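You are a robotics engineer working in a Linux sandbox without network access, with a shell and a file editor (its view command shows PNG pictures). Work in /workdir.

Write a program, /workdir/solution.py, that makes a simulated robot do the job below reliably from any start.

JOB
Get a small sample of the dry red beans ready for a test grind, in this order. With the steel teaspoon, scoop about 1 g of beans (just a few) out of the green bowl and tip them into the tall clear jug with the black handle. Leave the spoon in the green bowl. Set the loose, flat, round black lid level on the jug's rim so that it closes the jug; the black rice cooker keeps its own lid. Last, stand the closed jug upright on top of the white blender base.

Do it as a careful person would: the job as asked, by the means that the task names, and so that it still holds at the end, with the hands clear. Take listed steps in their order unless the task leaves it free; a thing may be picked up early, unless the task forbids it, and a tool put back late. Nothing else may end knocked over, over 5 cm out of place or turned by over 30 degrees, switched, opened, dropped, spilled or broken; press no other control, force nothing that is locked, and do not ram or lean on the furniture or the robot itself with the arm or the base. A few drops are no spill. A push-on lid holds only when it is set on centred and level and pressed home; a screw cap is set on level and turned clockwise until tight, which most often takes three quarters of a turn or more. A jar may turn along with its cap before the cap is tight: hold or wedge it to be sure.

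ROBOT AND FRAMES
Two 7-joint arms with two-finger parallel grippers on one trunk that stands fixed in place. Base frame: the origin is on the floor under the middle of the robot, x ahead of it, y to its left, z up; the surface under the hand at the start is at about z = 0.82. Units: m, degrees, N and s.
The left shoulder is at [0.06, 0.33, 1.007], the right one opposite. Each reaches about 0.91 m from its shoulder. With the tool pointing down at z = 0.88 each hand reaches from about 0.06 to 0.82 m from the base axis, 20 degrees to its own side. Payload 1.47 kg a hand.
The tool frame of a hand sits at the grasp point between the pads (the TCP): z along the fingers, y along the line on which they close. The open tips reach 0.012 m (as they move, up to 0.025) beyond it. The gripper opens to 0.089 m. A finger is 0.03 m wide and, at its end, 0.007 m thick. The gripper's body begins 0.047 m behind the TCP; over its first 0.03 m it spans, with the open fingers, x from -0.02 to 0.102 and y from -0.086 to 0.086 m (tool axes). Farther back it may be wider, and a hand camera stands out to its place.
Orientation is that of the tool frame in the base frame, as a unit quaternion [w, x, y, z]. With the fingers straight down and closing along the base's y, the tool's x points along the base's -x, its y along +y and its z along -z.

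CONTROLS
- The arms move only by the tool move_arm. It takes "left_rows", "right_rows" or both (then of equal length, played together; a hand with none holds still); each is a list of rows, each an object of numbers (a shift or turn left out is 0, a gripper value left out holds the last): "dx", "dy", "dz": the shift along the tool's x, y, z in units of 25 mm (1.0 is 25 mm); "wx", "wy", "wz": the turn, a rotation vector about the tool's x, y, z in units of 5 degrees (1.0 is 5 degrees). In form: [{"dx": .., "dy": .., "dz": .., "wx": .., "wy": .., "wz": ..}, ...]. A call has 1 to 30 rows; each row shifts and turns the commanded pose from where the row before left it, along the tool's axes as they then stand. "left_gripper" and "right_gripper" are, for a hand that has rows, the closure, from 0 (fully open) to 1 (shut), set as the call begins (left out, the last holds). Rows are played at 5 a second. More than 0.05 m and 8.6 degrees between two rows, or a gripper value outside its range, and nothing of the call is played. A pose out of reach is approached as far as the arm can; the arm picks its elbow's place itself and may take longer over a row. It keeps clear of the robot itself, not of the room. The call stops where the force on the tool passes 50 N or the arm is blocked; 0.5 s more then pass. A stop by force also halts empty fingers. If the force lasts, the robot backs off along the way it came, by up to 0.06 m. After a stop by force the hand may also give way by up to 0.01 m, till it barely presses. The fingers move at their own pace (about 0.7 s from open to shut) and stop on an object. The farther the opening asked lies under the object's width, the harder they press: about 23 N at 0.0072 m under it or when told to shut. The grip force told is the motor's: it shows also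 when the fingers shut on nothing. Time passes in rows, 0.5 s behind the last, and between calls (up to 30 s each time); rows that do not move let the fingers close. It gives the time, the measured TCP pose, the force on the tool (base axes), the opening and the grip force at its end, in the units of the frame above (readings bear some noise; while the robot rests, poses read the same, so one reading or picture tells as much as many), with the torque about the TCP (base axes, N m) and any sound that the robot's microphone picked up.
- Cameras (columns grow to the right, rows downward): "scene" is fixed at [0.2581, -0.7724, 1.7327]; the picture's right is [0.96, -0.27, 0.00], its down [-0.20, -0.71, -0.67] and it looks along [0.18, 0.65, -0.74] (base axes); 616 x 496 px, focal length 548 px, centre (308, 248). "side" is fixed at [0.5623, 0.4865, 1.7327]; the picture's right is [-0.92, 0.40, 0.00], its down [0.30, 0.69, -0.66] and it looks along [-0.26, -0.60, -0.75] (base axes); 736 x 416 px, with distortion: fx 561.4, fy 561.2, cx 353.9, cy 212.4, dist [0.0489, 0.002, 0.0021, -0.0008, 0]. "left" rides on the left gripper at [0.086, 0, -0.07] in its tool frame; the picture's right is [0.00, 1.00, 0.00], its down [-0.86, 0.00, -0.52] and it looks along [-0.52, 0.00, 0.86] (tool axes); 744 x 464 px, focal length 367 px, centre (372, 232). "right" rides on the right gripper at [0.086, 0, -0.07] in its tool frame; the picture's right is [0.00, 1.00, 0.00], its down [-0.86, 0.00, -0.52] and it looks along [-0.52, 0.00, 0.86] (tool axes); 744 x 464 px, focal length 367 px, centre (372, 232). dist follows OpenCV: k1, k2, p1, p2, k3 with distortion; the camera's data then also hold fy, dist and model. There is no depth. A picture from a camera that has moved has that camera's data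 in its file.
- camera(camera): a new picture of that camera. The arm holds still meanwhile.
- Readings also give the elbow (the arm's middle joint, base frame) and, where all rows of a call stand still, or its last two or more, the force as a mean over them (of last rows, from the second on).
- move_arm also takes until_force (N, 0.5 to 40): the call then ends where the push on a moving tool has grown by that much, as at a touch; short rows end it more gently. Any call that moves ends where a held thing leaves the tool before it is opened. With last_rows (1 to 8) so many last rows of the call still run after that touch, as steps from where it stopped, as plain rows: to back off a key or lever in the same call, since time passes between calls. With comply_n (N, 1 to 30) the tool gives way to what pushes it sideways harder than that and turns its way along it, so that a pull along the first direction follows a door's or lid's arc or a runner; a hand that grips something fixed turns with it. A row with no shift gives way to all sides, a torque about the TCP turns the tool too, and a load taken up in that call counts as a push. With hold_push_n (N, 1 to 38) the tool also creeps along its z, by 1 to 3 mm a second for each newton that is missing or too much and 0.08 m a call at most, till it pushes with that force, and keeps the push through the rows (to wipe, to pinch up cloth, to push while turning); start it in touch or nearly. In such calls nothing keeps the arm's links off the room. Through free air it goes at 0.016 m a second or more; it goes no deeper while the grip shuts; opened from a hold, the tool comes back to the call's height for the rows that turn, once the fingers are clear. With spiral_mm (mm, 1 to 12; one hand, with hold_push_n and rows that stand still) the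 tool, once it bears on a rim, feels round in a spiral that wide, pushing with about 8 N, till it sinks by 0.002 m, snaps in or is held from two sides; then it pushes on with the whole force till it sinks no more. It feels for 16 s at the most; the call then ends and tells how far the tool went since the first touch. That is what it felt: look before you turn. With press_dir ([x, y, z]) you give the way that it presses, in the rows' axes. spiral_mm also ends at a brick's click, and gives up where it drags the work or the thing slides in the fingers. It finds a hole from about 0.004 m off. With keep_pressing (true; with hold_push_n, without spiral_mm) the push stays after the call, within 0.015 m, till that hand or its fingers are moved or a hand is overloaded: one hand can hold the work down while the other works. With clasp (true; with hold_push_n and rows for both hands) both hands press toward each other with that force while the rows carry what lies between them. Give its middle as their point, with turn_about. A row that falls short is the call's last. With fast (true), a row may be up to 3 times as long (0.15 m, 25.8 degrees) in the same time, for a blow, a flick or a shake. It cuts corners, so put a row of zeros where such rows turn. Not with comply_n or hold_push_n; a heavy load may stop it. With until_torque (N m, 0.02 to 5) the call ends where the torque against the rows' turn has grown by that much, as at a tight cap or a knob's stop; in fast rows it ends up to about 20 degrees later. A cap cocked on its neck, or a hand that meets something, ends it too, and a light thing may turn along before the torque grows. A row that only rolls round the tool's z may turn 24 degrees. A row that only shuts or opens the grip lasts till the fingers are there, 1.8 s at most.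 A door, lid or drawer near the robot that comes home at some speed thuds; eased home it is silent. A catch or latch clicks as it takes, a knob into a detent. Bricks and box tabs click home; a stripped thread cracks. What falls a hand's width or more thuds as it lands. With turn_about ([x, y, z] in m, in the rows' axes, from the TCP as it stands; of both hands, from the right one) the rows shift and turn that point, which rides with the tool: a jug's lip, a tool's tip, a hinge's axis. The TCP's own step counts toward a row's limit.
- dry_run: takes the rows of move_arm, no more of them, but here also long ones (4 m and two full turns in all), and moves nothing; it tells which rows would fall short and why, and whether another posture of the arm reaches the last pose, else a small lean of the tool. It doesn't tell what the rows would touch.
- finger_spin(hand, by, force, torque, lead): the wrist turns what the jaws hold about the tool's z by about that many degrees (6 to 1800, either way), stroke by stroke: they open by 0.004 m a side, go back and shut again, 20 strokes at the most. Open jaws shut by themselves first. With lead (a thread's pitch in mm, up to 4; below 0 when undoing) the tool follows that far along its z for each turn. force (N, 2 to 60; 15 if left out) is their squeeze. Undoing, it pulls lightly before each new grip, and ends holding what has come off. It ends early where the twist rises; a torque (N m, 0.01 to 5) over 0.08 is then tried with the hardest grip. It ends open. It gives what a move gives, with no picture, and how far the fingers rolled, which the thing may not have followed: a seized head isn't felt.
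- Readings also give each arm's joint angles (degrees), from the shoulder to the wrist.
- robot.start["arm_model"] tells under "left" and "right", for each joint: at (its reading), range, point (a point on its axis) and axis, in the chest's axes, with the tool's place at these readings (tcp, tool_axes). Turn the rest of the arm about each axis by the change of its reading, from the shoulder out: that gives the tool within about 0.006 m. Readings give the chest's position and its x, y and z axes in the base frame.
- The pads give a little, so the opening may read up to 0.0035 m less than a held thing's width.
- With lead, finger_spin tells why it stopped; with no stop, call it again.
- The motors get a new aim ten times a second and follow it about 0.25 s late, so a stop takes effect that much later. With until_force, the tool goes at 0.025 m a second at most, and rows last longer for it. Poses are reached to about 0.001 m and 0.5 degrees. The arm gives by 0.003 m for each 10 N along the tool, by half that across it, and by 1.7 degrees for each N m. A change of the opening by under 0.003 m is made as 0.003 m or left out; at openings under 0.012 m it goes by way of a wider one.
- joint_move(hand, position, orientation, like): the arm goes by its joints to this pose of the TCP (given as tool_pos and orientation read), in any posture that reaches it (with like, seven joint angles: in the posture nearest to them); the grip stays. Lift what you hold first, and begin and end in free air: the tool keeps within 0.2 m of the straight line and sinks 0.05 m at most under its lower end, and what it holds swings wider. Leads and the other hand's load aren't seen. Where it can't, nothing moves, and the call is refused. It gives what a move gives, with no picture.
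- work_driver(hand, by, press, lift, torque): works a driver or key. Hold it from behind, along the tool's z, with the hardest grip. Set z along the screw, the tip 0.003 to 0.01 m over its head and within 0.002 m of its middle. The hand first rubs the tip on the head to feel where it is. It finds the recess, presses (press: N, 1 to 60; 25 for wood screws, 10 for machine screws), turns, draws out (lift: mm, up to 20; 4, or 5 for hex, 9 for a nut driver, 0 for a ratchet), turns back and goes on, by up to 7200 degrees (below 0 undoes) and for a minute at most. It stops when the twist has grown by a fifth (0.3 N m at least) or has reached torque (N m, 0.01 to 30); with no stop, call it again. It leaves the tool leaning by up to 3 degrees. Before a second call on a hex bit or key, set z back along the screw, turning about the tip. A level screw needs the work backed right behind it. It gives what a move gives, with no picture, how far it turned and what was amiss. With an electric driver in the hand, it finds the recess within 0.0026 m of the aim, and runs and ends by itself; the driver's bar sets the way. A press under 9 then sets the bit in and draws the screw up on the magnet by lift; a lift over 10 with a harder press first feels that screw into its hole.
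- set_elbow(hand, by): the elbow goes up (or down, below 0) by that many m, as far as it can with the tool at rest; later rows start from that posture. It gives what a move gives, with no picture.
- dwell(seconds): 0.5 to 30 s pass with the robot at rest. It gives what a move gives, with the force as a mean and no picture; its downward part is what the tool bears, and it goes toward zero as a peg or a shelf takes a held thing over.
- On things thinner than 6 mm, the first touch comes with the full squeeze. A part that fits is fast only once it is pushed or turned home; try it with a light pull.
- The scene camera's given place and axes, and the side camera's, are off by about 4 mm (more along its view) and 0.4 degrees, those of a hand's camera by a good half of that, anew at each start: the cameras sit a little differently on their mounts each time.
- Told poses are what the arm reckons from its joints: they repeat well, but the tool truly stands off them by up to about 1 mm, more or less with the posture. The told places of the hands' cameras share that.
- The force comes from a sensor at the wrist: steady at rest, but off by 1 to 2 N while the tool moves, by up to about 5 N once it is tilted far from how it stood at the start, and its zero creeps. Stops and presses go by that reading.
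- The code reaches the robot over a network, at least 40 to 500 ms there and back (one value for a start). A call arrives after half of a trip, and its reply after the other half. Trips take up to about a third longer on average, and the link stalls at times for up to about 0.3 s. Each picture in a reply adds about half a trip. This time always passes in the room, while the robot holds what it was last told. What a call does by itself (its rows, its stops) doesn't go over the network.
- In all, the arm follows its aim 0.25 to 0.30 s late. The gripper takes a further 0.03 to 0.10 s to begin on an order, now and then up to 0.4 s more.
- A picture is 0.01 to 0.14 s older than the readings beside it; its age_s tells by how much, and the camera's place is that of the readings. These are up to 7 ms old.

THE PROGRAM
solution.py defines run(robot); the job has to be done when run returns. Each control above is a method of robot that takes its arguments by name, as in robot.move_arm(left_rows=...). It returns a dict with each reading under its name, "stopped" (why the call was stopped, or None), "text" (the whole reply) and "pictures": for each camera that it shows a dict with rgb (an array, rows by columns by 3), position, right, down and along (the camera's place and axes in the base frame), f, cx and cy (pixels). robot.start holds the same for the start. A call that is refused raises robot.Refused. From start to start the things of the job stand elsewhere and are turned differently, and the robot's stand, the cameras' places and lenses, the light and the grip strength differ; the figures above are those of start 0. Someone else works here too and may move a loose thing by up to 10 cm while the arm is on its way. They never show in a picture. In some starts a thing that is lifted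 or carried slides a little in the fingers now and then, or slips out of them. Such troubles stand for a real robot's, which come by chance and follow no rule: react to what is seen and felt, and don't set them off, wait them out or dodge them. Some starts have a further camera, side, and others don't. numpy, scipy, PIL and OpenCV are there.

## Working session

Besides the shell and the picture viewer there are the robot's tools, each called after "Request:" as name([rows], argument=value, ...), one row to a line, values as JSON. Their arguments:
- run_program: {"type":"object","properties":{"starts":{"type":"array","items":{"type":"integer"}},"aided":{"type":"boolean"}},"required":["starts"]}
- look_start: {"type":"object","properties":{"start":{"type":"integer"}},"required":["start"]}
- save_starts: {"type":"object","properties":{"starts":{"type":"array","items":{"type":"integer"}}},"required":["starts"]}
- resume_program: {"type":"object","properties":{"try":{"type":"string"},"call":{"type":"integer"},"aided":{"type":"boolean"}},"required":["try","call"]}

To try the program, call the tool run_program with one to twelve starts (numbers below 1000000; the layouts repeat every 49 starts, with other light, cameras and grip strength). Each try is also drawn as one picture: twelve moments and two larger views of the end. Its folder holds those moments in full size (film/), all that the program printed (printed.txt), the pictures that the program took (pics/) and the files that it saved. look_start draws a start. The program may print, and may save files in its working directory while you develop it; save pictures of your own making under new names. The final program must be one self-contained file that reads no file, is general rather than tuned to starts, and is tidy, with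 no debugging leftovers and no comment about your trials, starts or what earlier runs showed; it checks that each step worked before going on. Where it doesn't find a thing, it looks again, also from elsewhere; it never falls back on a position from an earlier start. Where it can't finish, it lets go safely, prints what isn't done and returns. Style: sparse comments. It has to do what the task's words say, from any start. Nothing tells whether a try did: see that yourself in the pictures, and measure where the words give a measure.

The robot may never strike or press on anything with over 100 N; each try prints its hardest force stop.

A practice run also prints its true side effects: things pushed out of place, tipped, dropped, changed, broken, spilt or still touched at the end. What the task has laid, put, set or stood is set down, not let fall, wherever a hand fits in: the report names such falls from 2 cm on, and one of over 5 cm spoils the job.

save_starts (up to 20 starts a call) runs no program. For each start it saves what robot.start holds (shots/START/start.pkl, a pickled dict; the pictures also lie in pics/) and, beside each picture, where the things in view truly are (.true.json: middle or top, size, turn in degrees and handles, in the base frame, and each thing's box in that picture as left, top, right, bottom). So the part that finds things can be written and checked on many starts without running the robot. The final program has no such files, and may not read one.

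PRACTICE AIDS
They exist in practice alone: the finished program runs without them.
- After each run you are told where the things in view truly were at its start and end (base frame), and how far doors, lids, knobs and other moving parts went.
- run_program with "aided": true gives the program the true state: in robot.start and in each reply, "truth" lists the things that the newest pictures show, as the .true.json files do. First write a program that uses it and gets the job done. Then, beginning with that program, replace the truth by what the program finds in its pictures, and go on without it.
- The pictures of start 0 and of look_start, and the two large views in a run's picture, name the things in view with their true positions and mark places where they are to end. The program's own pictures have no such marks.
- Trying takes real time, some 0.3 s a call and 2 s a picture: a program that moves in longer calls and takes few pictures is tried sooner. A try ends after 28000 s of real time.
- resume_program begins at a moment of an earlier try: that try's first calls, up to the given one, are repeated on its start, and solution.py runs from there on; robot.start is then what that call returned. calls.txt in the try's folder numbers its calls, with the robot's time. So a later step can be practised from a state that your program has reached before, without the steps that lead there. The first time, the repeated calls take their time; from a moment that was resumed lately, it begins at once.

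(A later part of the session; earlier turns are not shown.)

```bash
cd /workdir; cat > dev/tr.py <<'E'
import json,glob,pickle
def truth(s):
    T={}
    for f in glob.glob(f'/workdir/shots/{s}/pics/*.true.json'):
        for t in json.load(open(f))['things']: T[t['name']]=t
    return T
def start(s): return pickle.load(open(f'/workdir/shots/{s}/start.pkl','rb'))
E
python3 - <<'E'
import sys; sys.path.insert(0,'dev')
from tr import *
for n in ['teaspoon','plastic bowl','blender jug','blender lid','blender']:
    print(n)
    for s in range(52):
        t=truth(s).get(n)
        if t: print(s,t['centre'],t['size'],t['yaw'],t['foot_top_z'],t.get('handles',''))
        else: print(s,None)
E
```

```text
teaspoon
0 [0.279, 0.057, 0.827] [0.14, 0.029, 0.014] 121.0 [0.82, 0.834] [[0.289, 0.04, 0.827]]
1 [0.411, 0.156, 0.827] [0.14, 0.029, 0.014] -88.0 [0.82, 0.834] [[0.41, 0.175, 0.827]]
2 [0.256, 0.18, 0.827] [0.14, 0.029, 0.014] 0.0 [0.82, 0.834] [[0.237, 0.18, 0.827]]
3 [0.246, 0.162, 0.827] [0.14, 0.029, 0.014] -178.0 [0.82, 0.834] [[0.265, 0.163, 0.827]]
4 [0.225, 0.178, 0.827] [0.14, 0.029, 0.014] -102.0 [0.82, 0.834] [[0.229, 0.197, 0.827]]
5 [0.218, 0.129, 0.827] [0.14, 0.029, 0.014] -72.0 [0.82, 0.834] [[0.212, 0.147, 0.827]]
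6 [0.3, 0.005, 0.827] [0.14, 0.029, 0.014] 0.0 [0.82, 0.834] [[0.281, 0.005, 0.827]]
7 [0.381, 0.25, 0.827] [0.14, 0.029, 0.014] 179.0 [0.82, 0.834] [[0.4, 0.25, 0.827]]
8 [0.243, 0.148, 0.827] [0.14, 0.029, 0.014] 84.0 [0.82, 0.834] [[0.241, 0.129, 0.827]]
9 [0.238, 0.212, 0.827] [0.14, 0.029, 0.014] 72.0 [0.82, 0.834] [[0.232, 0.193, 0.827]]
10 [0.31, 0.12, 0.827] [0.14, 0.029, 0.014] 160.0 [0.82, 0.834] [[0.328, 0.113, 0.827]]
11 [0.284, 0.099, 0.827] [0.14, 0.029, 0.014] 90.0 [0.82, 0.834] [[0.284, 0.079, 0.827]]
12 [0.296, 0.246, 0.827] [0.14, 0.029, 0.014] 162.0 [0.82, 0.834] [[0.315, 0.24, 0.827]]
13 [0.258, 0.316, 0.827] [0.14, 0.029, 0.014] -134.0 [0.82, 0.834] [[0.271, 0.33, 0.827]]
14 [0.297, 0.074, 0.827] [0.14, 0.029, 0.014] -159.0 [0.82, 0.834] [[0.315, 0.081, 0.827]]
15 [0.244, 0.277, 0.827] [0.14, 0.029, 0.014] 83.0 [0.82, 0.834] [[0.242, 0.258, 0.827]]
16 [0.325, 0.206, 0.827] [0.14, 0.029, 0.014] 41.0 [0.82, 0.834] [[0.31, 0.193, 0.827]]
17 [0.378, 0.183, 0.827] [0.14, 0.029, 0.014] -109.0 [0.82, 0.834] [[0.384, 0.201, 0.827]]
18 [0.279, 0.221, 0.827] [0.14, 0.029, 0.014] -125.0 [0.82, 0.834] [[0.29, 0.237, 0.827]]
19 [0.362, 0.302, 0.827] [0.14, 0.029, 0.014] -176.0 [0.82, 0.834] [[0.381, 0.303, 0.827]]
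20 [0.392, 0.29, 0.827] [0.14, 0.029, 0.014] 95.0 [0.82, 0.834] [[0.394, 0.271, 0.827]]
21 [0.234, 0.193, 0.827] [0.14, 0.029, 0.014] 134.0 [0.82, 0.834] [[0.248, 0.179, 0.827]]
22 [0.24, 0.209, 0.827] [0.14, 0.029, 0.014] -66.0 [0.82, 0.834] [[0.232, 0.227, 0.827]]
23 [0.275, 0.158, 0.827] [0.14, 0.029, 0.014] 91.0 [0.82, 0.834] [[0.275, 0.138, 0.827]]
24 [0.282, 0.161, 0.827] [0.14, 0.029, 0.014] 74.0 [0.82, 0.834] [[0.277, 0.142, 0.827]]
25 [0.3, -0.005, 0.827] [0.14, 0.029, 0.014] 0.0 [0.82, 0.834] [[0.281, -0.005, 0.827]]
26 [0.406, 0.145, 0.827] [0.14, 0.029, 0.014] 2.0 [0.82, 0.834] [[0.387, 0.144, 0.827]]
27 [0.282, 0.214, 0.827] [0.14, 0.029, 0.014] -74.0 [0.82, 0.834] [[0.276, 0.232, 0.827]]
28 [0.268, 0.08, 0.827] [0.14, 0.029, 0.014] 65.0 [0.82, 0.834] [[0.26, 0.062, 0.827]]
29 [0.296, 0.207, 0.827] [0.14, 0.029, 0.014] -140.0 [0.82, 0.834] [[0.311, 0.219, 0.827]]
30 [0.271, 0.104, 0.827] [0.14, 0.029, 0.014] 51.0 [0.82, 0.834] [[0.259, 0.089, 0.827]]
31 [0.336, 0.131, 0.827] [0.14, 0.029, 0.014] -118.0 [0.82, 0.834] [[0.345, 0.148, 0.827]]
32 [0.283, 0.268, 0.827] [0.14, 0.029, 0.014] 108.0 [0.82, 0.834] [[0.289, 0.25, 0.827]]
33 [0.3, 0.0, 0.827] [0.14, 0.029, 0.014] 0.0 [0.82, 0.834] [[0.281, 0.0, 0.827]]
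34 [0.281, 0.129, 0.827] [0.14, 0.029, 0.014] -7.0 [0.82, 0.834] [[0.262, 0.131, 0.827]]
35 [0.228, 0.172, 0.827] [0.14, 0.029, 0.014] 90.0 [0.82, 0.834] [[0.228, 0.153, 0.827]]
36 [0.35, -0.039, 0.827] [0.14, 0.029, 0.014] 0.0 [0.82, 0.834] [[0.331, -0.039, 0.827]]
37 [0.3, -0.042, 0.827] [0.14, 0.029, 0.014] 0.0 [0.82, 0.834] [[0.281, -0.042, 0.827]]
38 [0.242, 0.043, 0.827] [0.14, 0.029, 0.014] 110.0 [0.82, 0.834] [[0.249, 0.025, 0.827]]
39 [0.3, -0.044, 0.827] [0.14, 0.029, 0.014] 0.0 [0.82, 0.834] [[0.281, -0.044, 0.827]]
40 [0.233, 0.089, 0.827] [0.14, 0.029, 0.014] 98.0 [0.82, 0.834] [[0.236, 0.07, 0.827]]
41 [0.432, 0.206, 0.827] [0.14, 0.029, 0.014] 179.0 [0.82, 0.834] [[0.451, 0.206, 0.827]]
42 [0.302, 0.073, 0.827] [0.14, 0.029, 0.014] -174.0 [0.82, 0.834] [[0.321, 0.075, 0.827]]
43 [0.304, 0.203, 0.827] [0.14, 0.029, 0.014] 22.0 [0.82, 0.834] [[0.286, 0.196, 0.827]]
44 [0.249, 0.132, 0.827] [0.14, 0.029, 0.014] 171.0 [0.82, 0.834] [[0.268, 0.129, 0.827]]
45 [0.272, 0.084, 0.827] [0.14, 0.029, 0.014] 65.0 [0.82, 0.834] [[0.264, 0.066, 0.827]]
46 [0.3, -0.1, 0.827] [0.14, 0.029, 0.014] 0.0 [0.82, 0.834] [[0.281, -0.1, 0.827]]
47 [0.3, -0.012, 0.827] [0.14, 0.029, 0.014] 0.0 [0.82, 0.834] [[0.281, -0.012, 0.827]]
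48 [0.345, 0.119, 0.827] [0.14, 0.029, 0.014] 9.0 [0.82, 0.834] [[0.326, 0.116, 0.827]]
49 [0.279, 0.057, 0.827] [0.14, 0.029, 0.014] 121.0 [0.82, 0.834] [[0.289, 0.04, 0.827]]
50 [0.411, 0.156, 0.827] [0.14, 0.029, 0.014] -88.0 [0.82, 0.834] [[0.41, 0.175, 0.827]]
51 [0.256, 0.18, 0.827] [0.14, 0.029, 0.014] 0.0 [0.82, 0.834] [[0.237, 0.18, 0.827]]
plastic bowl
0 [0.39, -0.114, 0.85] [0.14, 0.136, 0.061] 180.0 [0.82, 0.881] 
1 [0.434, -0.029, 0.85] [0.14, 0.136, 0.061] 154.0 [0.82, 0.881] 
2 [0.346, 0.04, 0.85] [0.14, 0.136, 0.061] 180.0 [0.82, 0.881] 
3 [0.39, 0.034, 0.85] [0.14, 0.136, 0.061] 180.0 [0.82, 0.881] 
4 [0.32, -0.115, 0.85] [0.14, 0.136, 0.061] -52.0 [0.82, 0.881] 
5 [0.39, -0.162, 0.85] [0.14, 0.136, 0.061] 180.0 [0.82, 0.881] 
6 [0.474, -0.17, 0.85] [0.14, 0.136, 0.061] 74.0 [0.82, 0.881] 
7 [0.272, -0.188, 0.85] [0.14, 0.136, 0.061] -126.0 [0.82, 0.881] 
8 [0.39, -0.145, 0.85] [0.14, 0.136, 0.061] 180.0 [0.82, 0.881] 
9 [0.433, -0.06, 0.85] [0.14, 0.136, 0.061] 180.0 [0.82, 0.881] 
10 [0.308, -0.013, 0.85] [0.14, 0.136, 0.061] -180.0 [0.82, 0.881] 
11 [0.352, -0.166, 0.85] [0.14, 0.136, 0.061] -99.0 [0.82, 0.881] 
12 [0.366, -0.127, 0.85] [0.14, 0.136, 0.061] -35.0 [0.82, 0.881] 
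13 [0.39, 0.102, 0.85] [0.14, 0.136, 0.061] 180.0 [0.82, 0.881] 
14 [0.509, -0.154, 0.85] [0.14, 0.136, 0.061] 81.0 [0.82, 0.881] 
15 [0.39, -0.077, 0.85] [0.14, 0.136, 0.061] 180.0 [0.82, 0.881] 
16 [0.44, -0.024, 0.85] [0.14, 0.136, 0.061] 180.0 [0.82, 0.881] 
17 [0.501, 0.04, 0.85] [0.14, 0.136, 0.061] 180.0 [0.82, 0.881] 
18 [0.44, 0.058, 0.85] [0.14, 0.136, 0.061] 180.0 [0.82, 0.881] 
19 [0.409, 0.04, 0.85] [0.14, 0.136, 0.061] 180.0 [0.82, 0.881] 
20 [0.54, 0.108, 0.85] [0.14, 0.136, 0.061] 180.0 [0.82, 0.881] 
21 [0.437, -0.01, 0.85] [0.14, 0.136, 0.061] 180.0 [0.82, 0.881] 
22 [0.39, 0.007, 0.85] [0.14, 0.136, 0.061] 180.0 [0.82, 0.881] 
23 [0.256, -0.061, 0.85] [0.14, 0.136, 0.061] -3.0 [0.82, 0.881] 
24 [0.44, -0.05, 0.85] [0.14, 0.136, 0.061] 180.0 [0.82, 0.881] 
25 [0.428, -0.162, 0.85] [0.14, 0.136, 0.061] 179.0 [0.82, 0.881] 
26 [0.452, -0.156, 0.85] [0.14, 0.136, 0.061] 163.0 [0.82, 0.881] 
27 [0.332, -0.044, 0.85] [0.14, 0.136, 0.061] 60.0 [0.82, 0.881] 
28 [0.44, -0.131, 0.85] [0.14, 0.136, 0.061] 180.0 [0.82, 0.881] 
29 [0.508, -0.06, 0.85] [0.14, 0.136, 0.061] 180.0 [0.82, 0.881] 
30 [0.478, -0.142, 0.85] [0.14, 0.136, 0.061] -95.0 [0.82, 0.881] 
31 [0.484, -0.01, 0.85] [0.14, 0.136, 0.061] 180.0 [0.82, 0.881] 
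32 [0.39, 0.101, 0.85] [0.14, 0.136, 0.061] 180.0 [0.82, 0.881] 
33 [0.39, -0.14, 0.85] [0.14, 0.136, 0.061] 180.0 [0.82, 0.881] 
34 [0.484, -0.339, 0.85] [0.14, 0.136, 0.061] 90.0 [0.82, 0.881] 
35 [0.39, -0.109, 0.85] [0.14, 0.136, 0.061] 180.0 [0.82, 0.881] 
36 [0.44, -0.179, 0.85] [0.14, 0.136, 0.061] 180.0 [0.82, 0.881] 
37 [0.39, -0.182, 0.85] [0.14, 0.136, 0.061] 180.0 [0.82, 0.881] 
38 [0.36, -0.156, 0.85] [0.14, 0.136, 0.061] 15.0 [0.82, 0.881] 
39 [0.39, -0.184, 0.85] [0.14, 0.136, 0.061] 180.0 [0.82, 0.881] 
40 [0.39, -0.124, 0.85] [0.14, 0.136, 0.061] 180.0 [0.82, 0.881] 
41 [0.39, -0.057, 0.85] [0.14, 0.136, 0.061] 180.0 [0.82, 0.881] 
42 [0.44, -0.065, 0.85] [0.14, 0.136, 0.061] 180.0 [0.82, 0.881] 
43 [0.451, -0.01, 0.85] [0.14, 0.136, 0.061] 180.0 [0.82, 0.881] 
44 [0.347, -0.167, 0.85] [0.14, 0.136, 0.061] 84.0 [0.82, 0.881] 
45 [0.311, -0.276, 0.85] [0.14, 0.136, 0.061] -89.0 [0.82, 0.881] 
46 [0.39, -0.24, 0.85] [0.14, 0.136, 0.061] 180.0 [0.82, 0.881] 
47 [0.39, -0.152, 0.85] [0.14, 0.136, 0.061] 180.0 [0.82, 0.881] 
48 [0.39, -0.13, 0.85] [0.14, 0.136, 0.061] 180.0 [0.82, 0.881] 
49 [0.39, -0.114, 0.85] [0.14, 0.136, 0.061] 180.0 [0.82, 0.881] 
50 [0.434, -0.029, 0.85] [0.14, 0.136, 0.061] 154.0 [0.82, 0.881] 
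51 [0.346, 0.04, 0.85] [0.14, 0.136, 0.061] 180.0 [0.82, 0.881] 
blender jug
0 [0.445, 0.026, 0.923] [0.19, 0.136, 0.205] 180.0 [0.82, 1.025] [[0.362, 0.026, 0.947]]
1 [0.561, 0.18, 0.923] [0.19, 0.136, 0.205] 180.0 [0.82, 1.025] [[0.478, 0.18, 0.947]]
2 [0.401, 0.18, 0.923] [0.19, 0.136, 0.205] 180.0 [0.82, 1.025] [[0.318, 0.18, 0.947]]
3 [0.445, 0.174, 0.923] [0.19, 0.136, 0.205] 180.0 [0.82, 1.025] [[0.362, 0.174, 0.947]]
4 [0.412, 0.13, 0.923] [0.19, 0.136, 0.205] 180.0 [0.82, 1.025] [[0.329, 0.13, 0.947]]
5 [0.445, -0.022, 0.923] [0.19, 0.136, 0.205] 180.0 [0.82, 1.025] [[0.362, -0.022, 0.947]]
6 [0.445, 0.005, 0.923] [0.19, 0.136, 0.205] 180.0 [0.82, 1.025] [[0.362, 0.005, 0.947]]
7 [0.445, 0.12, 0.923] [0.19, 0.136, 0.205] 180.0 [0.82, 1.025] [[0.362, 0.12, 0.947]]
8 [0.445, -0.005, 0.923] [0.19, 0.136, 0.205] 180.0 [0.82, 1.025] [[0.362, -0.005, 0.947]]
9 [0.488, 0.08, 0.923] [0.19, 0.136, 0.205] 180.0 [0.82, 1.025] [[0.405, 0.08, 0.947]]
10 [0.508, 0.056, 0.923] [0.19, 0.136, 0.205] -86.0 [0.82, 1.025] [[0.513, -0.027, 0.947]]
11 [0.495, -0.005, 0.923] [0.19, 0.136, 0.205] 180.0 [0.82, 1.025] [[0.412, -0.005, 0.947]]
12 [0.491, 0.124, 0.923] [0.19, 0.136, 0.205] 164.0 [0.82, 1.025] [[0.411, 0.146, 0.947]]
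13 [0.445, 0.242, 0.923] [0.19, 0.136, 0.205] -180.0 [0.82, 1.025] [[0.362, 0.241, 0.947]]
14 [0.492, 0.168, 0.923] [0.19, 0.136, 0.205] -9.0 [0.82, 1.025] [[0.574, 0.155, 0.947]]
15 [0.445, 0.063, 0.923] [0.19, 0.136, 0.205] 180.0 [0.82, 1.025] [[0.362, 0.063, 0.947]]
16 [0.495, 0.116, 0.923] [0.19, 0.136, 0.205] -180.0 [0.82, 1.025] [[0.412, 0.116, 0.947]]
17 [0.556, 0.18, 0.923] [0.19, 0.136, 0.205] -180.0 [0.82, 1.025] [[0.473, 0.18, 0.947]]
18 [0.495, 0.198, 0.923] [0.19, 0.136, 0.205] 180.0 [0.82, 1.025] [[0.412, 0.198, 0.947]]
19 [0.464, 0.18, 0.923] [0.19, 0.136, 0.205] -180.0 [0.82, 1.025] [[0.381, 0.18, 0.947]]
20 [0.595, 0.248, 0.923] [0.19, 0.136, 0.205] 180.0 [0.82, 1.025] [[0.512, 0.248, 0.947]]
21 [0.492, 0.13, 0.923] [0.19, 0.136, 0.205] 180.0 [0.82, 1.025] [[0.409, 0.13, 0.947]]
22 [0.445, 0.147, 0.923] [0.19, 0.136, 0.205] 180.0 [0.82, 1.025] [[0.362, 0.147, 0.947]]
23 [0.482, 0.044, 0.923] [0.19, 0.136, 0.205] 105.0 [0.82, 1.025] [[0.46, 0.124, 0.947]]
24 [0.495, 0.09, 0.923] [0.19, 0.136, 0.205] 180.0 [0.82, 1.025] [[0.412, 0.09, 0.947]]
25 [0.445, -0.005, 0.923] [0.19, 0.136, 0.205] 180.0 [0.82, 1.025] [[0.362, -0.005, 0.947]]
26 [0.445, 0.029, 0.923] [0.19, 0.136, 0.205] 180.0 [0.82, 1.025] [[0.362, 0.029, 0.947]]
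27 [0.462, 0.198, 0.923] [0.19, 0.136, 0.205] 112.0 [0.82, 1.025] [[0.43, 0.275, 0.947]]
28 [0.495, 0.009, 0.923] [0.19, 0.136, 0.205] 180.0 [0.82, 1.025] [[0.412, 0.009, 0.947]]
29 [0.554, 0.147, 0.923] [0.19, 0.136, 0.205] 1.0 [0.82, 1.025] [[0.637, 0.148, 0.947]]
30 [0.445, 0.021, 0.923] [0.19, 0.136, 0.205] -180.0 [0.82, 1.025] [[0.362, 0.021, 0.947]]
31 [0.489, 0.172, 0.923] [0.19, 0.136, 0.205] -87.0 [0.82, 1.025] [[0.494, 0.089, 0.947]]
32 [0.445, 0.241, 0.923] [0.19, 0.136, 0.205] -180.0 [0.82, 1.025] [[0.362, 0.24, 0.947]]
33 [0.445, 0.0, 0.923] [0.19, 0.136, 0.205] 180.0 [0.82, 1.025] [[0.362, 0.0, 0.947]]
34 [0.445, 0.014, 0.923] [0.19, 0.136, 0.205] 180.0 [0.82, 1.025] [[0.362, 0.014, 0.947]]
35 [0.445, 0.031, 0.923] [0.19, 0.136, 0.205] 180.0 [0.82, 1.025] [[0.362, 0.031, 0.947]]
36 [0.495, -0.039, 0.923] [0.19, 0.136, 0.205] 180.0 [0.82, 1.025] [[0.412, -0.039, 0.947]]
37 [0.445, -0.042, 0.923] [0.19, 0.136, 0.205] 180.0 [0.82, 1.025] [[0.362, -0.042, 0.947]]
38 [0.445, 0.039, 0.923] [0.19, 0.136, 0.205] 180.0 [0.82, 1.025] [[0.362, 0.039, 0.947]]
39 [0.445, -0.044, 0.923] [0.19, 0.136, 0.205] 180.0 [0.82, 1.025] [[0.362, -0.044, 0.947]]
40 [0.445, 0.016, 0.923] [0.19, 0.136, 0.205] -180.0 [0.82, 1.025] [[0.362, 0.016, 0.947]]
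41 [0.445, 0.083, 0.923] [0.19, 0.136, 0.205] 180.0 [0.82, 1.025] [[0.362, 0.083, 0.947]]
42 [0.495, 0.075, 0.923] [0.19, 0.136, 0.205] 180.0 [0.82, 1.025] [[0.412, 0.075, 0.947]]
43 [0.506, 0.13, 0.923] [0.19, 0.136, 0.205] 180.0 [0.82, 1.025] [[0.423, 0.13, 0.947]]
44 [0.445, 0.058, 0.923] [0.19, 0.136, 0.205] 180.0 [0.82, 1.025] [[0.362, 0.058, 0.947]]
45 [0.445, 0.062, 0.923] [0.19, 0.136, 0.205] 180.0 [0.82, 1.025] [[0.362, 0.062, 0.947]]
46 [0.445, -0.1, 0.923] [0.19, 0.136, 0.205] 180.0 [0.82, 1.025] [[0.362, -0.1, 0.947]]
47 [0.445, -0.012, 0.923] [0.19, 0.136, 0.205] 180.0 [0.82, 1.025] [[0.362, -0.012, 0.947]]
48 [0.445, 0.01, 0.923] [0.19, 0.136, 0.205] -180.0 [0.82, 1.025] [[0.362, 0.01, 0.947]]
49 [0.445, 0.026, 0.923] [0.19, 0.136, 0.205] -180.0 [0.82, 1.025] [[0.362, 0.026, 0.947]]
50 [0.561, 0.18, 0.923] [0.19, 0.136, 0.205] 180.0 [0.82, 1.025] [[0.478, 0.18, 0.947]]
51 [0.401, 0.18, 0.923] [0.19, 0.136, 0.205] 180.0 [0.82, 1.025] [[0.318, 0.18, 0.947]]
blender lid
0 [0.416, -0.317, 0.839] [0.148, 0.144, 0.039] -121.0 [0.82, 0.859] [[0.416, -0.317, 0.853]]
1 [0.351, -0.253, 0.839] [0.148, 0.144, 0.039] -66.0 [0.82, 0.859] [[0.351, -0.253, 0.853]]
2 [0.453, -0.143, 0.839] [0.148, 0.144, 0.039] -120.0 [0.82, 0.859] [[0.453, -0.143, 0.853]]
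3 [0.26, -0.174, 0.839] [0.148, 0.144, 0.039] -9.0 [0.82, 0.859] [[0.26, -0.174, 0.853]]
4 [0.386, -0.389, 0.839] [0.148, 0.144, 0.039] -85.0 [0.82, 0.859] [[0.386, -0.389, 0.853]]
5 [0.354, -0.358, 0.839] [0.148, 0.144, 0.039] -128.0 [0.82, 0.859] [[0.354, -0.358, 0.853]]
6 [0.403, -0.386, 0.839] [0.148, 0.144, 0.039] 158.0 [0.82, 0.859] [[0.403, -0.386, 0.853]]
7 [0.506, -0.221, 0.839] [0.148, 0.144, 0.039] 39.0 [0.82, 0.859] [[0.506, -0.221, 0.853]]
8 [0.412, -0.332, 0.839] [0.148, 0.144, 0.039] 122.0 [0.82, 0.859] [[0.412, -0.332, 0.853]]
9 [0.447, -0.262, 0.839] [0.148, 0.144, 0.039] -132.0 [0.82, 0.859] [[0.447, -0.262, 0.853]]
10 [0.459, -0.221, 0.839] [0.148, 0.144, 0.039] 74.0 [0.82, 0.859] [[0.459, -0.221, 0.853]]
11 [0.398, -0.376, 0.839] [0.148, 0.144, 0.039] 116.0 [0.82, 0.859] [[0.398, -0.376, 0.853]]
12 [0.563, -0.225, 0.839] [0.148, 0.144, 0.039] -169.0 [0.82, 0.859] [[0.563, -0.225, 0.853]]
13 [0.316, -0.116, 0.839] [0.148, 0.144, 0.039] 131.0 [0.82, 0.859] [[0.316, -0.116, 0.853]]
14 [0.275, -0.34, 0.839] [0.148, 0.144, 0.039] 23.0 [0.82, 0.859] [[0.275, -0.34, 0.853]]
15 [0.437, -0.386, 0.839] [0.148, 0.144, 0.039] -141.0 [0.82, 0.859] [[0.437, -0.386, 0.853]]
16 [0.37, -0.196, 0.839] [0.148, 0.144, 0.039] 105.0 [0.82, 0.859] [[0.37, -0.196, 0.853]]
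17 [0.559, -0.192, 0.839] [0.148, 0.144, 0.039] 81.0 [0.82, 0.859] [[0.559, -0.192, 0.853]]
18 [0.489, -0.279, 0.839] [0.148, 0.144, 0.039] 76.0 [0.82, 0.859] [[0.489, -0.279, 0.853]]
19 [0.413, -0.146, 0.839] [0.148, 0.144, 0.039] -93.0 [0.82, 0.859] [[0.413, -0.146, 0.853]]
20 [0.478, -0.269, 0.839] [0.148, 0.144, 0.039] 149.0 [0.82, 0.859] [[0.478, -0.269, 0.853]]
21 [0.421, -0.369, 0.839] [0.148, 0.144, 0.039] -96.0 [0.82, 0.859] [[0.421, -0.369, 0.853]]
22 [0.401, -0.261, 0.839] [0.148, 0.144, 0.039] -3.0 [0.82, 0.859] [[0.401, -0.261, 0.853]]
23 [0.43, -0.248, 0.839] [0.148, 0.144, 0.039] -14.0 [0.82, 0.859] [[0.43, -0.248, 0.853]]
24 [0.515, -0.239, 0.839] [0.148, 0.144, 0.039] 164.0 [0.82, 0.859] [[0.515, -0.239, 0.853]]
25 [0.388, -0.367, 0.839] [0.148, 0.144, 0.039] 48.0 [0.82, 0.859] [[0.388, -0.367, 0.853]]
26 [0.5, -0.397, 0.839] [0.148, 0.144, 0.039] 45.0 [0.82, 0.859] [[0.5, -0.397, 0.853]]
27 [0.33, -0.32, 0.839] [0.148, 0.144, 0.039] 70.0 [0.82, 0.859] [[0.33, -0.32, 0.853]]
28 [0.5, -0.414, 0.839] [0.148, 0.144, 0.039] 91.0 [0.82, 0.859] [[0.5, -0.414, 0.853]]
29 [0.416, -0.324, 0.839] [0.148, 0.144, 0.039] 132.0 [0.82, 0.859] [[0.416, -0.324, 0.853]]
30 [0.332, -0.358, 0.839] [0.148, 0.144, 0.039] -102.0 [0.82, 0.859] [[0.332, -0.358, 0.853]]
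31 [0.321, -0.338, 0.839] [0.148, 0.144, 0.039] 178.0 [0.82, 0.859] [[0.321, -0.338, 0.853]]
32 [0.364, -0.12, 0.839] [0.148, 0.144, 0.039] 102.0 [0.82, 0.859] [[0.364, -0.12, 0.853]]
33 [0.433, -0.395, 0.839] [0.148, 0.144, 0.039] 97.0 [0.82, 0.859] [[0.433, -0.395, 0.853]]
34 [0.297, -0.304, 0.839] [0.148, 0.144, 0.039] 12.0 [0.82, 0.859] [[0.297, -0.304, 0.853]]
35 [0.288, -0.313, 0.839] [0.148, 0.144, 0.039] -167.0 [0.82, 0.859] [[0.288, -0.313, 0.853]]
36 [0.404, -0.405, 0.839] [0.148, 0.144, 0.039] -151.0 [0.82, 0.859] [[0.404, -0.405, 0.853]]
37 [0.322, -0.387, 0.839] [0.148, 0.144, 0.039] -18.0 [0.82, 0.859] [[0.322, -0.387, 0.853]]
38 [0.305, -0.335, 0.839] [0.148, 0.144, 0.039] 173.0 [0.82, 0.859] [[0.305, -0.335, 0.853]]
39 [0.441, -0.38, 0.839] [0.148, 0.144, 0.039] 116.0 [0.82, 0.859] [[0.441, -0.38, 0.853]]
40 [0.328, -0.328, 0.839] [0.148, 0.144, 0.039] -123.0 [0.82, 0.859] [[0.328, -0.328, 0.853]]
41 [0.33, -0.256, 0.839] [0.148, 0.144, 0.039] -119.0 [0.82, 0.859] [[0.33, -0.256, 0.853]]
42 [0.467, -0.264, 0.839] [0.148, 0.144, 0.039] -58.0 [0.82, 0.859] [[0.467, -0.264, 0.853]]
43 [0.36, -0.332, 0.839] [0.148, 0.144, 0.039] 93.0 [0.82, 0.859] [[0.36, -0.332, 0.853]]
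44 [0.413, -0.38, 0.839] [0.148, 0.144, 0.039] -71.0 [0.82, 0.859] [[0.413, -0.38, 0.853]]
45 [0.484, -0.286, 0.839] [0.148, 0.144, 0.039] -6.0 [0.82, 0.859] [[0.484, -0.286, 0.853]]
46 [0.299, -0.446, 0.839] [0.148, 0.144, 0.039] 39.0 [0.82, 0.859] [[0.299, -0.446, 0.853]]
47 [0.283, -0.411, 0.839] [0.148, 0.144, 0.039] 6.0 [0.82, 0.859] [[0.283, -0.411, 0.853]]
48 [0.265, -0.355, 0.839] [0.148, 0.144, 0.039] -136.0 [0.82, 0.859] [[0.265, -0.355, 0.853]]
49 [0.416, -0.317, 0.839] [0.148, 0.144, 0.039] -121.0 [0.82, 0.859] [[0.416, -0.317, 0.853]]
50 [0.351, -0.253, 0.839] [0.148, 0.144, 0.039] -66.0 [0.82, 0.859] [[0.351, -0.253, 0.853]]
51 [0.453, -0.143, 0.839] [0.148, 0.144, 0.039] -120.0 [0.82, 0.859] [[0.453, -0.143, 0.853]]
blender
0 [0.685, -0.29, 0.895] [0.17, 0.17, 0.15] -23.0 [0.82, 0.97] 
1 [0.703, -0.034, 0.895] [0.17, 0.17, 0.15] -87.0 [0.82, 0.97] 
2 [0.651, 0.116, 0.895] [0.17, 0.17, 0.15] 53.0 [0.82, 0.97] 
3 [0.583, -0.003, 0.895] [0.17, 0.17, 0.15] 90.0 [0.82, 0.97] 
4 [0.718, -0.161, 0.895] [0.17, 0.17, 0.15] 99.0 [0.82, 0.97] 
5 [0.697, -0.096, 0.895] [0.17, 0.17, 0.15] 73.0 [0.82, 0.97] 
6 [0.728, -0.039, 0.895] [0.17, 0.17, 0.15] -83.0 [0.82, 0.97] 
7 [0.684, 0.038, 0.895] [0.17, 0.17, 0.15] -132.0 [0.82, 0.97] 
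8 [0.69, -0.095, 0.895] [0.17, 0.17, 0.15] -92.0 [0.82, 0.97] 
9 [0.736, -0.135, 0.895] [0.17, 0.17, 0.15] 62.0 [0.82, 0.97] 
10 [0.789, -0.039, 0.895] [0.17, 0.17, 0.15] 173.0 [0.82, 0.97] 
11 [0.803, -0.105, 0.895] [0.17, 0.17, 0.15] 121.0 [0.82, 0.97] 
12 [0.781, 0.141, 0.895] [0.17, 0.17, 0.15] -134.0 [0.82, 0.97] 
13 [0.72, 0.098, 0.895] [0.17, 0.17, 0.15] 135.0 [0.82, 0.97] 
14 [0.719, 0.047, 0.895] [0.17, 0.17, 0.15] 98.0 [0.82, 0.97] 
15 [0.67, -0.104, 0.895] [0.17, 0.17, 0.15] 164.0 [0.82, 0.97] 
16 [0.767, -0.159, 0.895] [0.17, 0.17, 0.15] 34.0 [0.82, 0.97] 
17 [0.783, -0.021, 0.895] [0.17, 0.17, 0.15] -129.0 [0.82, 0.97] 
18 [0.809, -0.115, 0.895] [0.17, 0.17, 0.15] -83.0 [0.82, 0.97] 
19 [0.72, -0.165, 0.895] [0.17, 0.17, 0.15] -149.0 [0.82, 0.97] 
20 [0.774, -0.072, 0.895] [0.17, 0.17, 0.15] -60.0 [0.82, 0.97] 
21 [0.747, -0.095, 0.895] [0.17, 0.17, 0.15] 134.0 [0.82, 0.97] 
22 [0.625, -0.097, 0.895] [0.17, 0.17, 0.15] 82.0 [0.82, 0.97] 
23 [0.675, -0.22, 0.895] [0.17, 0.17, 0.15] 46.0 [0.82, 0.97] 
24 [0.769, -0.121, 0.895] [0.17, 0.17, 0.15] -36.0 [0.82, 0.97] 
25 [0.644, -0.257, 0.895] [0.17, 0.17, 0.15] -10.0 [0.82, 0.97] 
26 [0.666, -0.149, 0.895] [0.17, 0.17, 0.15] 18.0 [0.82, 0.97] 
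27 [0.657, -0.115, 0.895] [0.17, 0.17, 0.15] -126.0 [0.82, 0.97] 
28 [0.741, -0.358, 0.895] [0.17, 0.17, 0.15] 158.0 [0.82, 0.97] 
29 [0.802, 0.01, 0.895] [0.17, 0.17, 0.15] 34.0 [0.82, 0.97] 
30 [0.718, -0.103, 0.895] [0.17, 0.17, 0.15] 157.0 [0.82, 0.97] 
31 [0.739, -0.146, 0.895] [0.17, 0.17, 0.15] 37.0 [0.82, 0.97] 
32 [0.687, -0.031, 0.895] [0.17, 0.17, 0.15] 82.0 [0.82, 0.97] 
33 [0.681, -0.037, 0.895] [0.17, 0.17, 0.15] 174.0 [0.82, 0.97] 
34 [0.731, -0.117, 0.895] [0.17, 0.17, 0.15] 101.0 [0.82, 0.97] 
35 [0.672, -0.216, 0.895] [0.17, 0.17, 0.15] -154.0 [0.82, 0.97] 
36 [0.704, -0.358, 0.895] [0.17, 0.17, 0.15] 43.0 [0.82, 0.97] 
37 [0.606, -0.332, 0.895] [0.17, 0.17, 0.15] 151.0 [0.82, 0.97] 
38 [0.585, -0.208, 0.895] [0.17, 0.17, 0.15] 173.0 [0.82, 0.97] 
39 [0.721, -0.314, 0.895] [0.17, 0.17, 0.15] 180.0 [0.82, 0.97] 
40 [0.691, -0.148, 0.895] [0.17, 0.17, 0.15] 161.0 [0.82, 0.97] 
41 [0.692, -0.251, 0.895] [0.17, 0.17, 0.15] -107.0 [0.82, 0.97] 
42 [0.774, -0.172, 0.895] [0.17, 0.17, 0.15] -106.0 [0.82, 0.97] 
43 [0.702, -0.194, 0.895] [0.17, 0.17, 0.15] 116.0 [0.82, 0.97] 
44 [0.741, -0.038, 0.895] [0.17, 0.17, 0.15] 2.0 [0.82, 0.97] 
45 [0.695, -0.018, 0.895] [0.17, 0.17, 0.15] 35.0 [0.82, 0.97] 
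46 [0.713, -0.169, 0.895] [0.17, 0.17, 0.15] -102.0 [0.82, 0.97] 
47 [0.666, -0.367, 0.895] [0.17, 0.17, 0.15] -14.0 [0.82, 0.97] 
48 [0.633, -0.292, 0.895] [0.17, 0.17, 0.15] -71.0 [0.82, 0.97] 
49 [0.685, -0.29, 0.895] [0.17, 0.17, 0.15] -23.0 [0.82, 0.97] 
50 [0.703, -0.034, 0.895] [0.17, 0.17, 0.15] -87.0 [0.82, 0.97] 
51 [0.651, 0.116, 0.895] [0.17, 0.17, 0.15] 53.0 [0.82, 0.97] 
```

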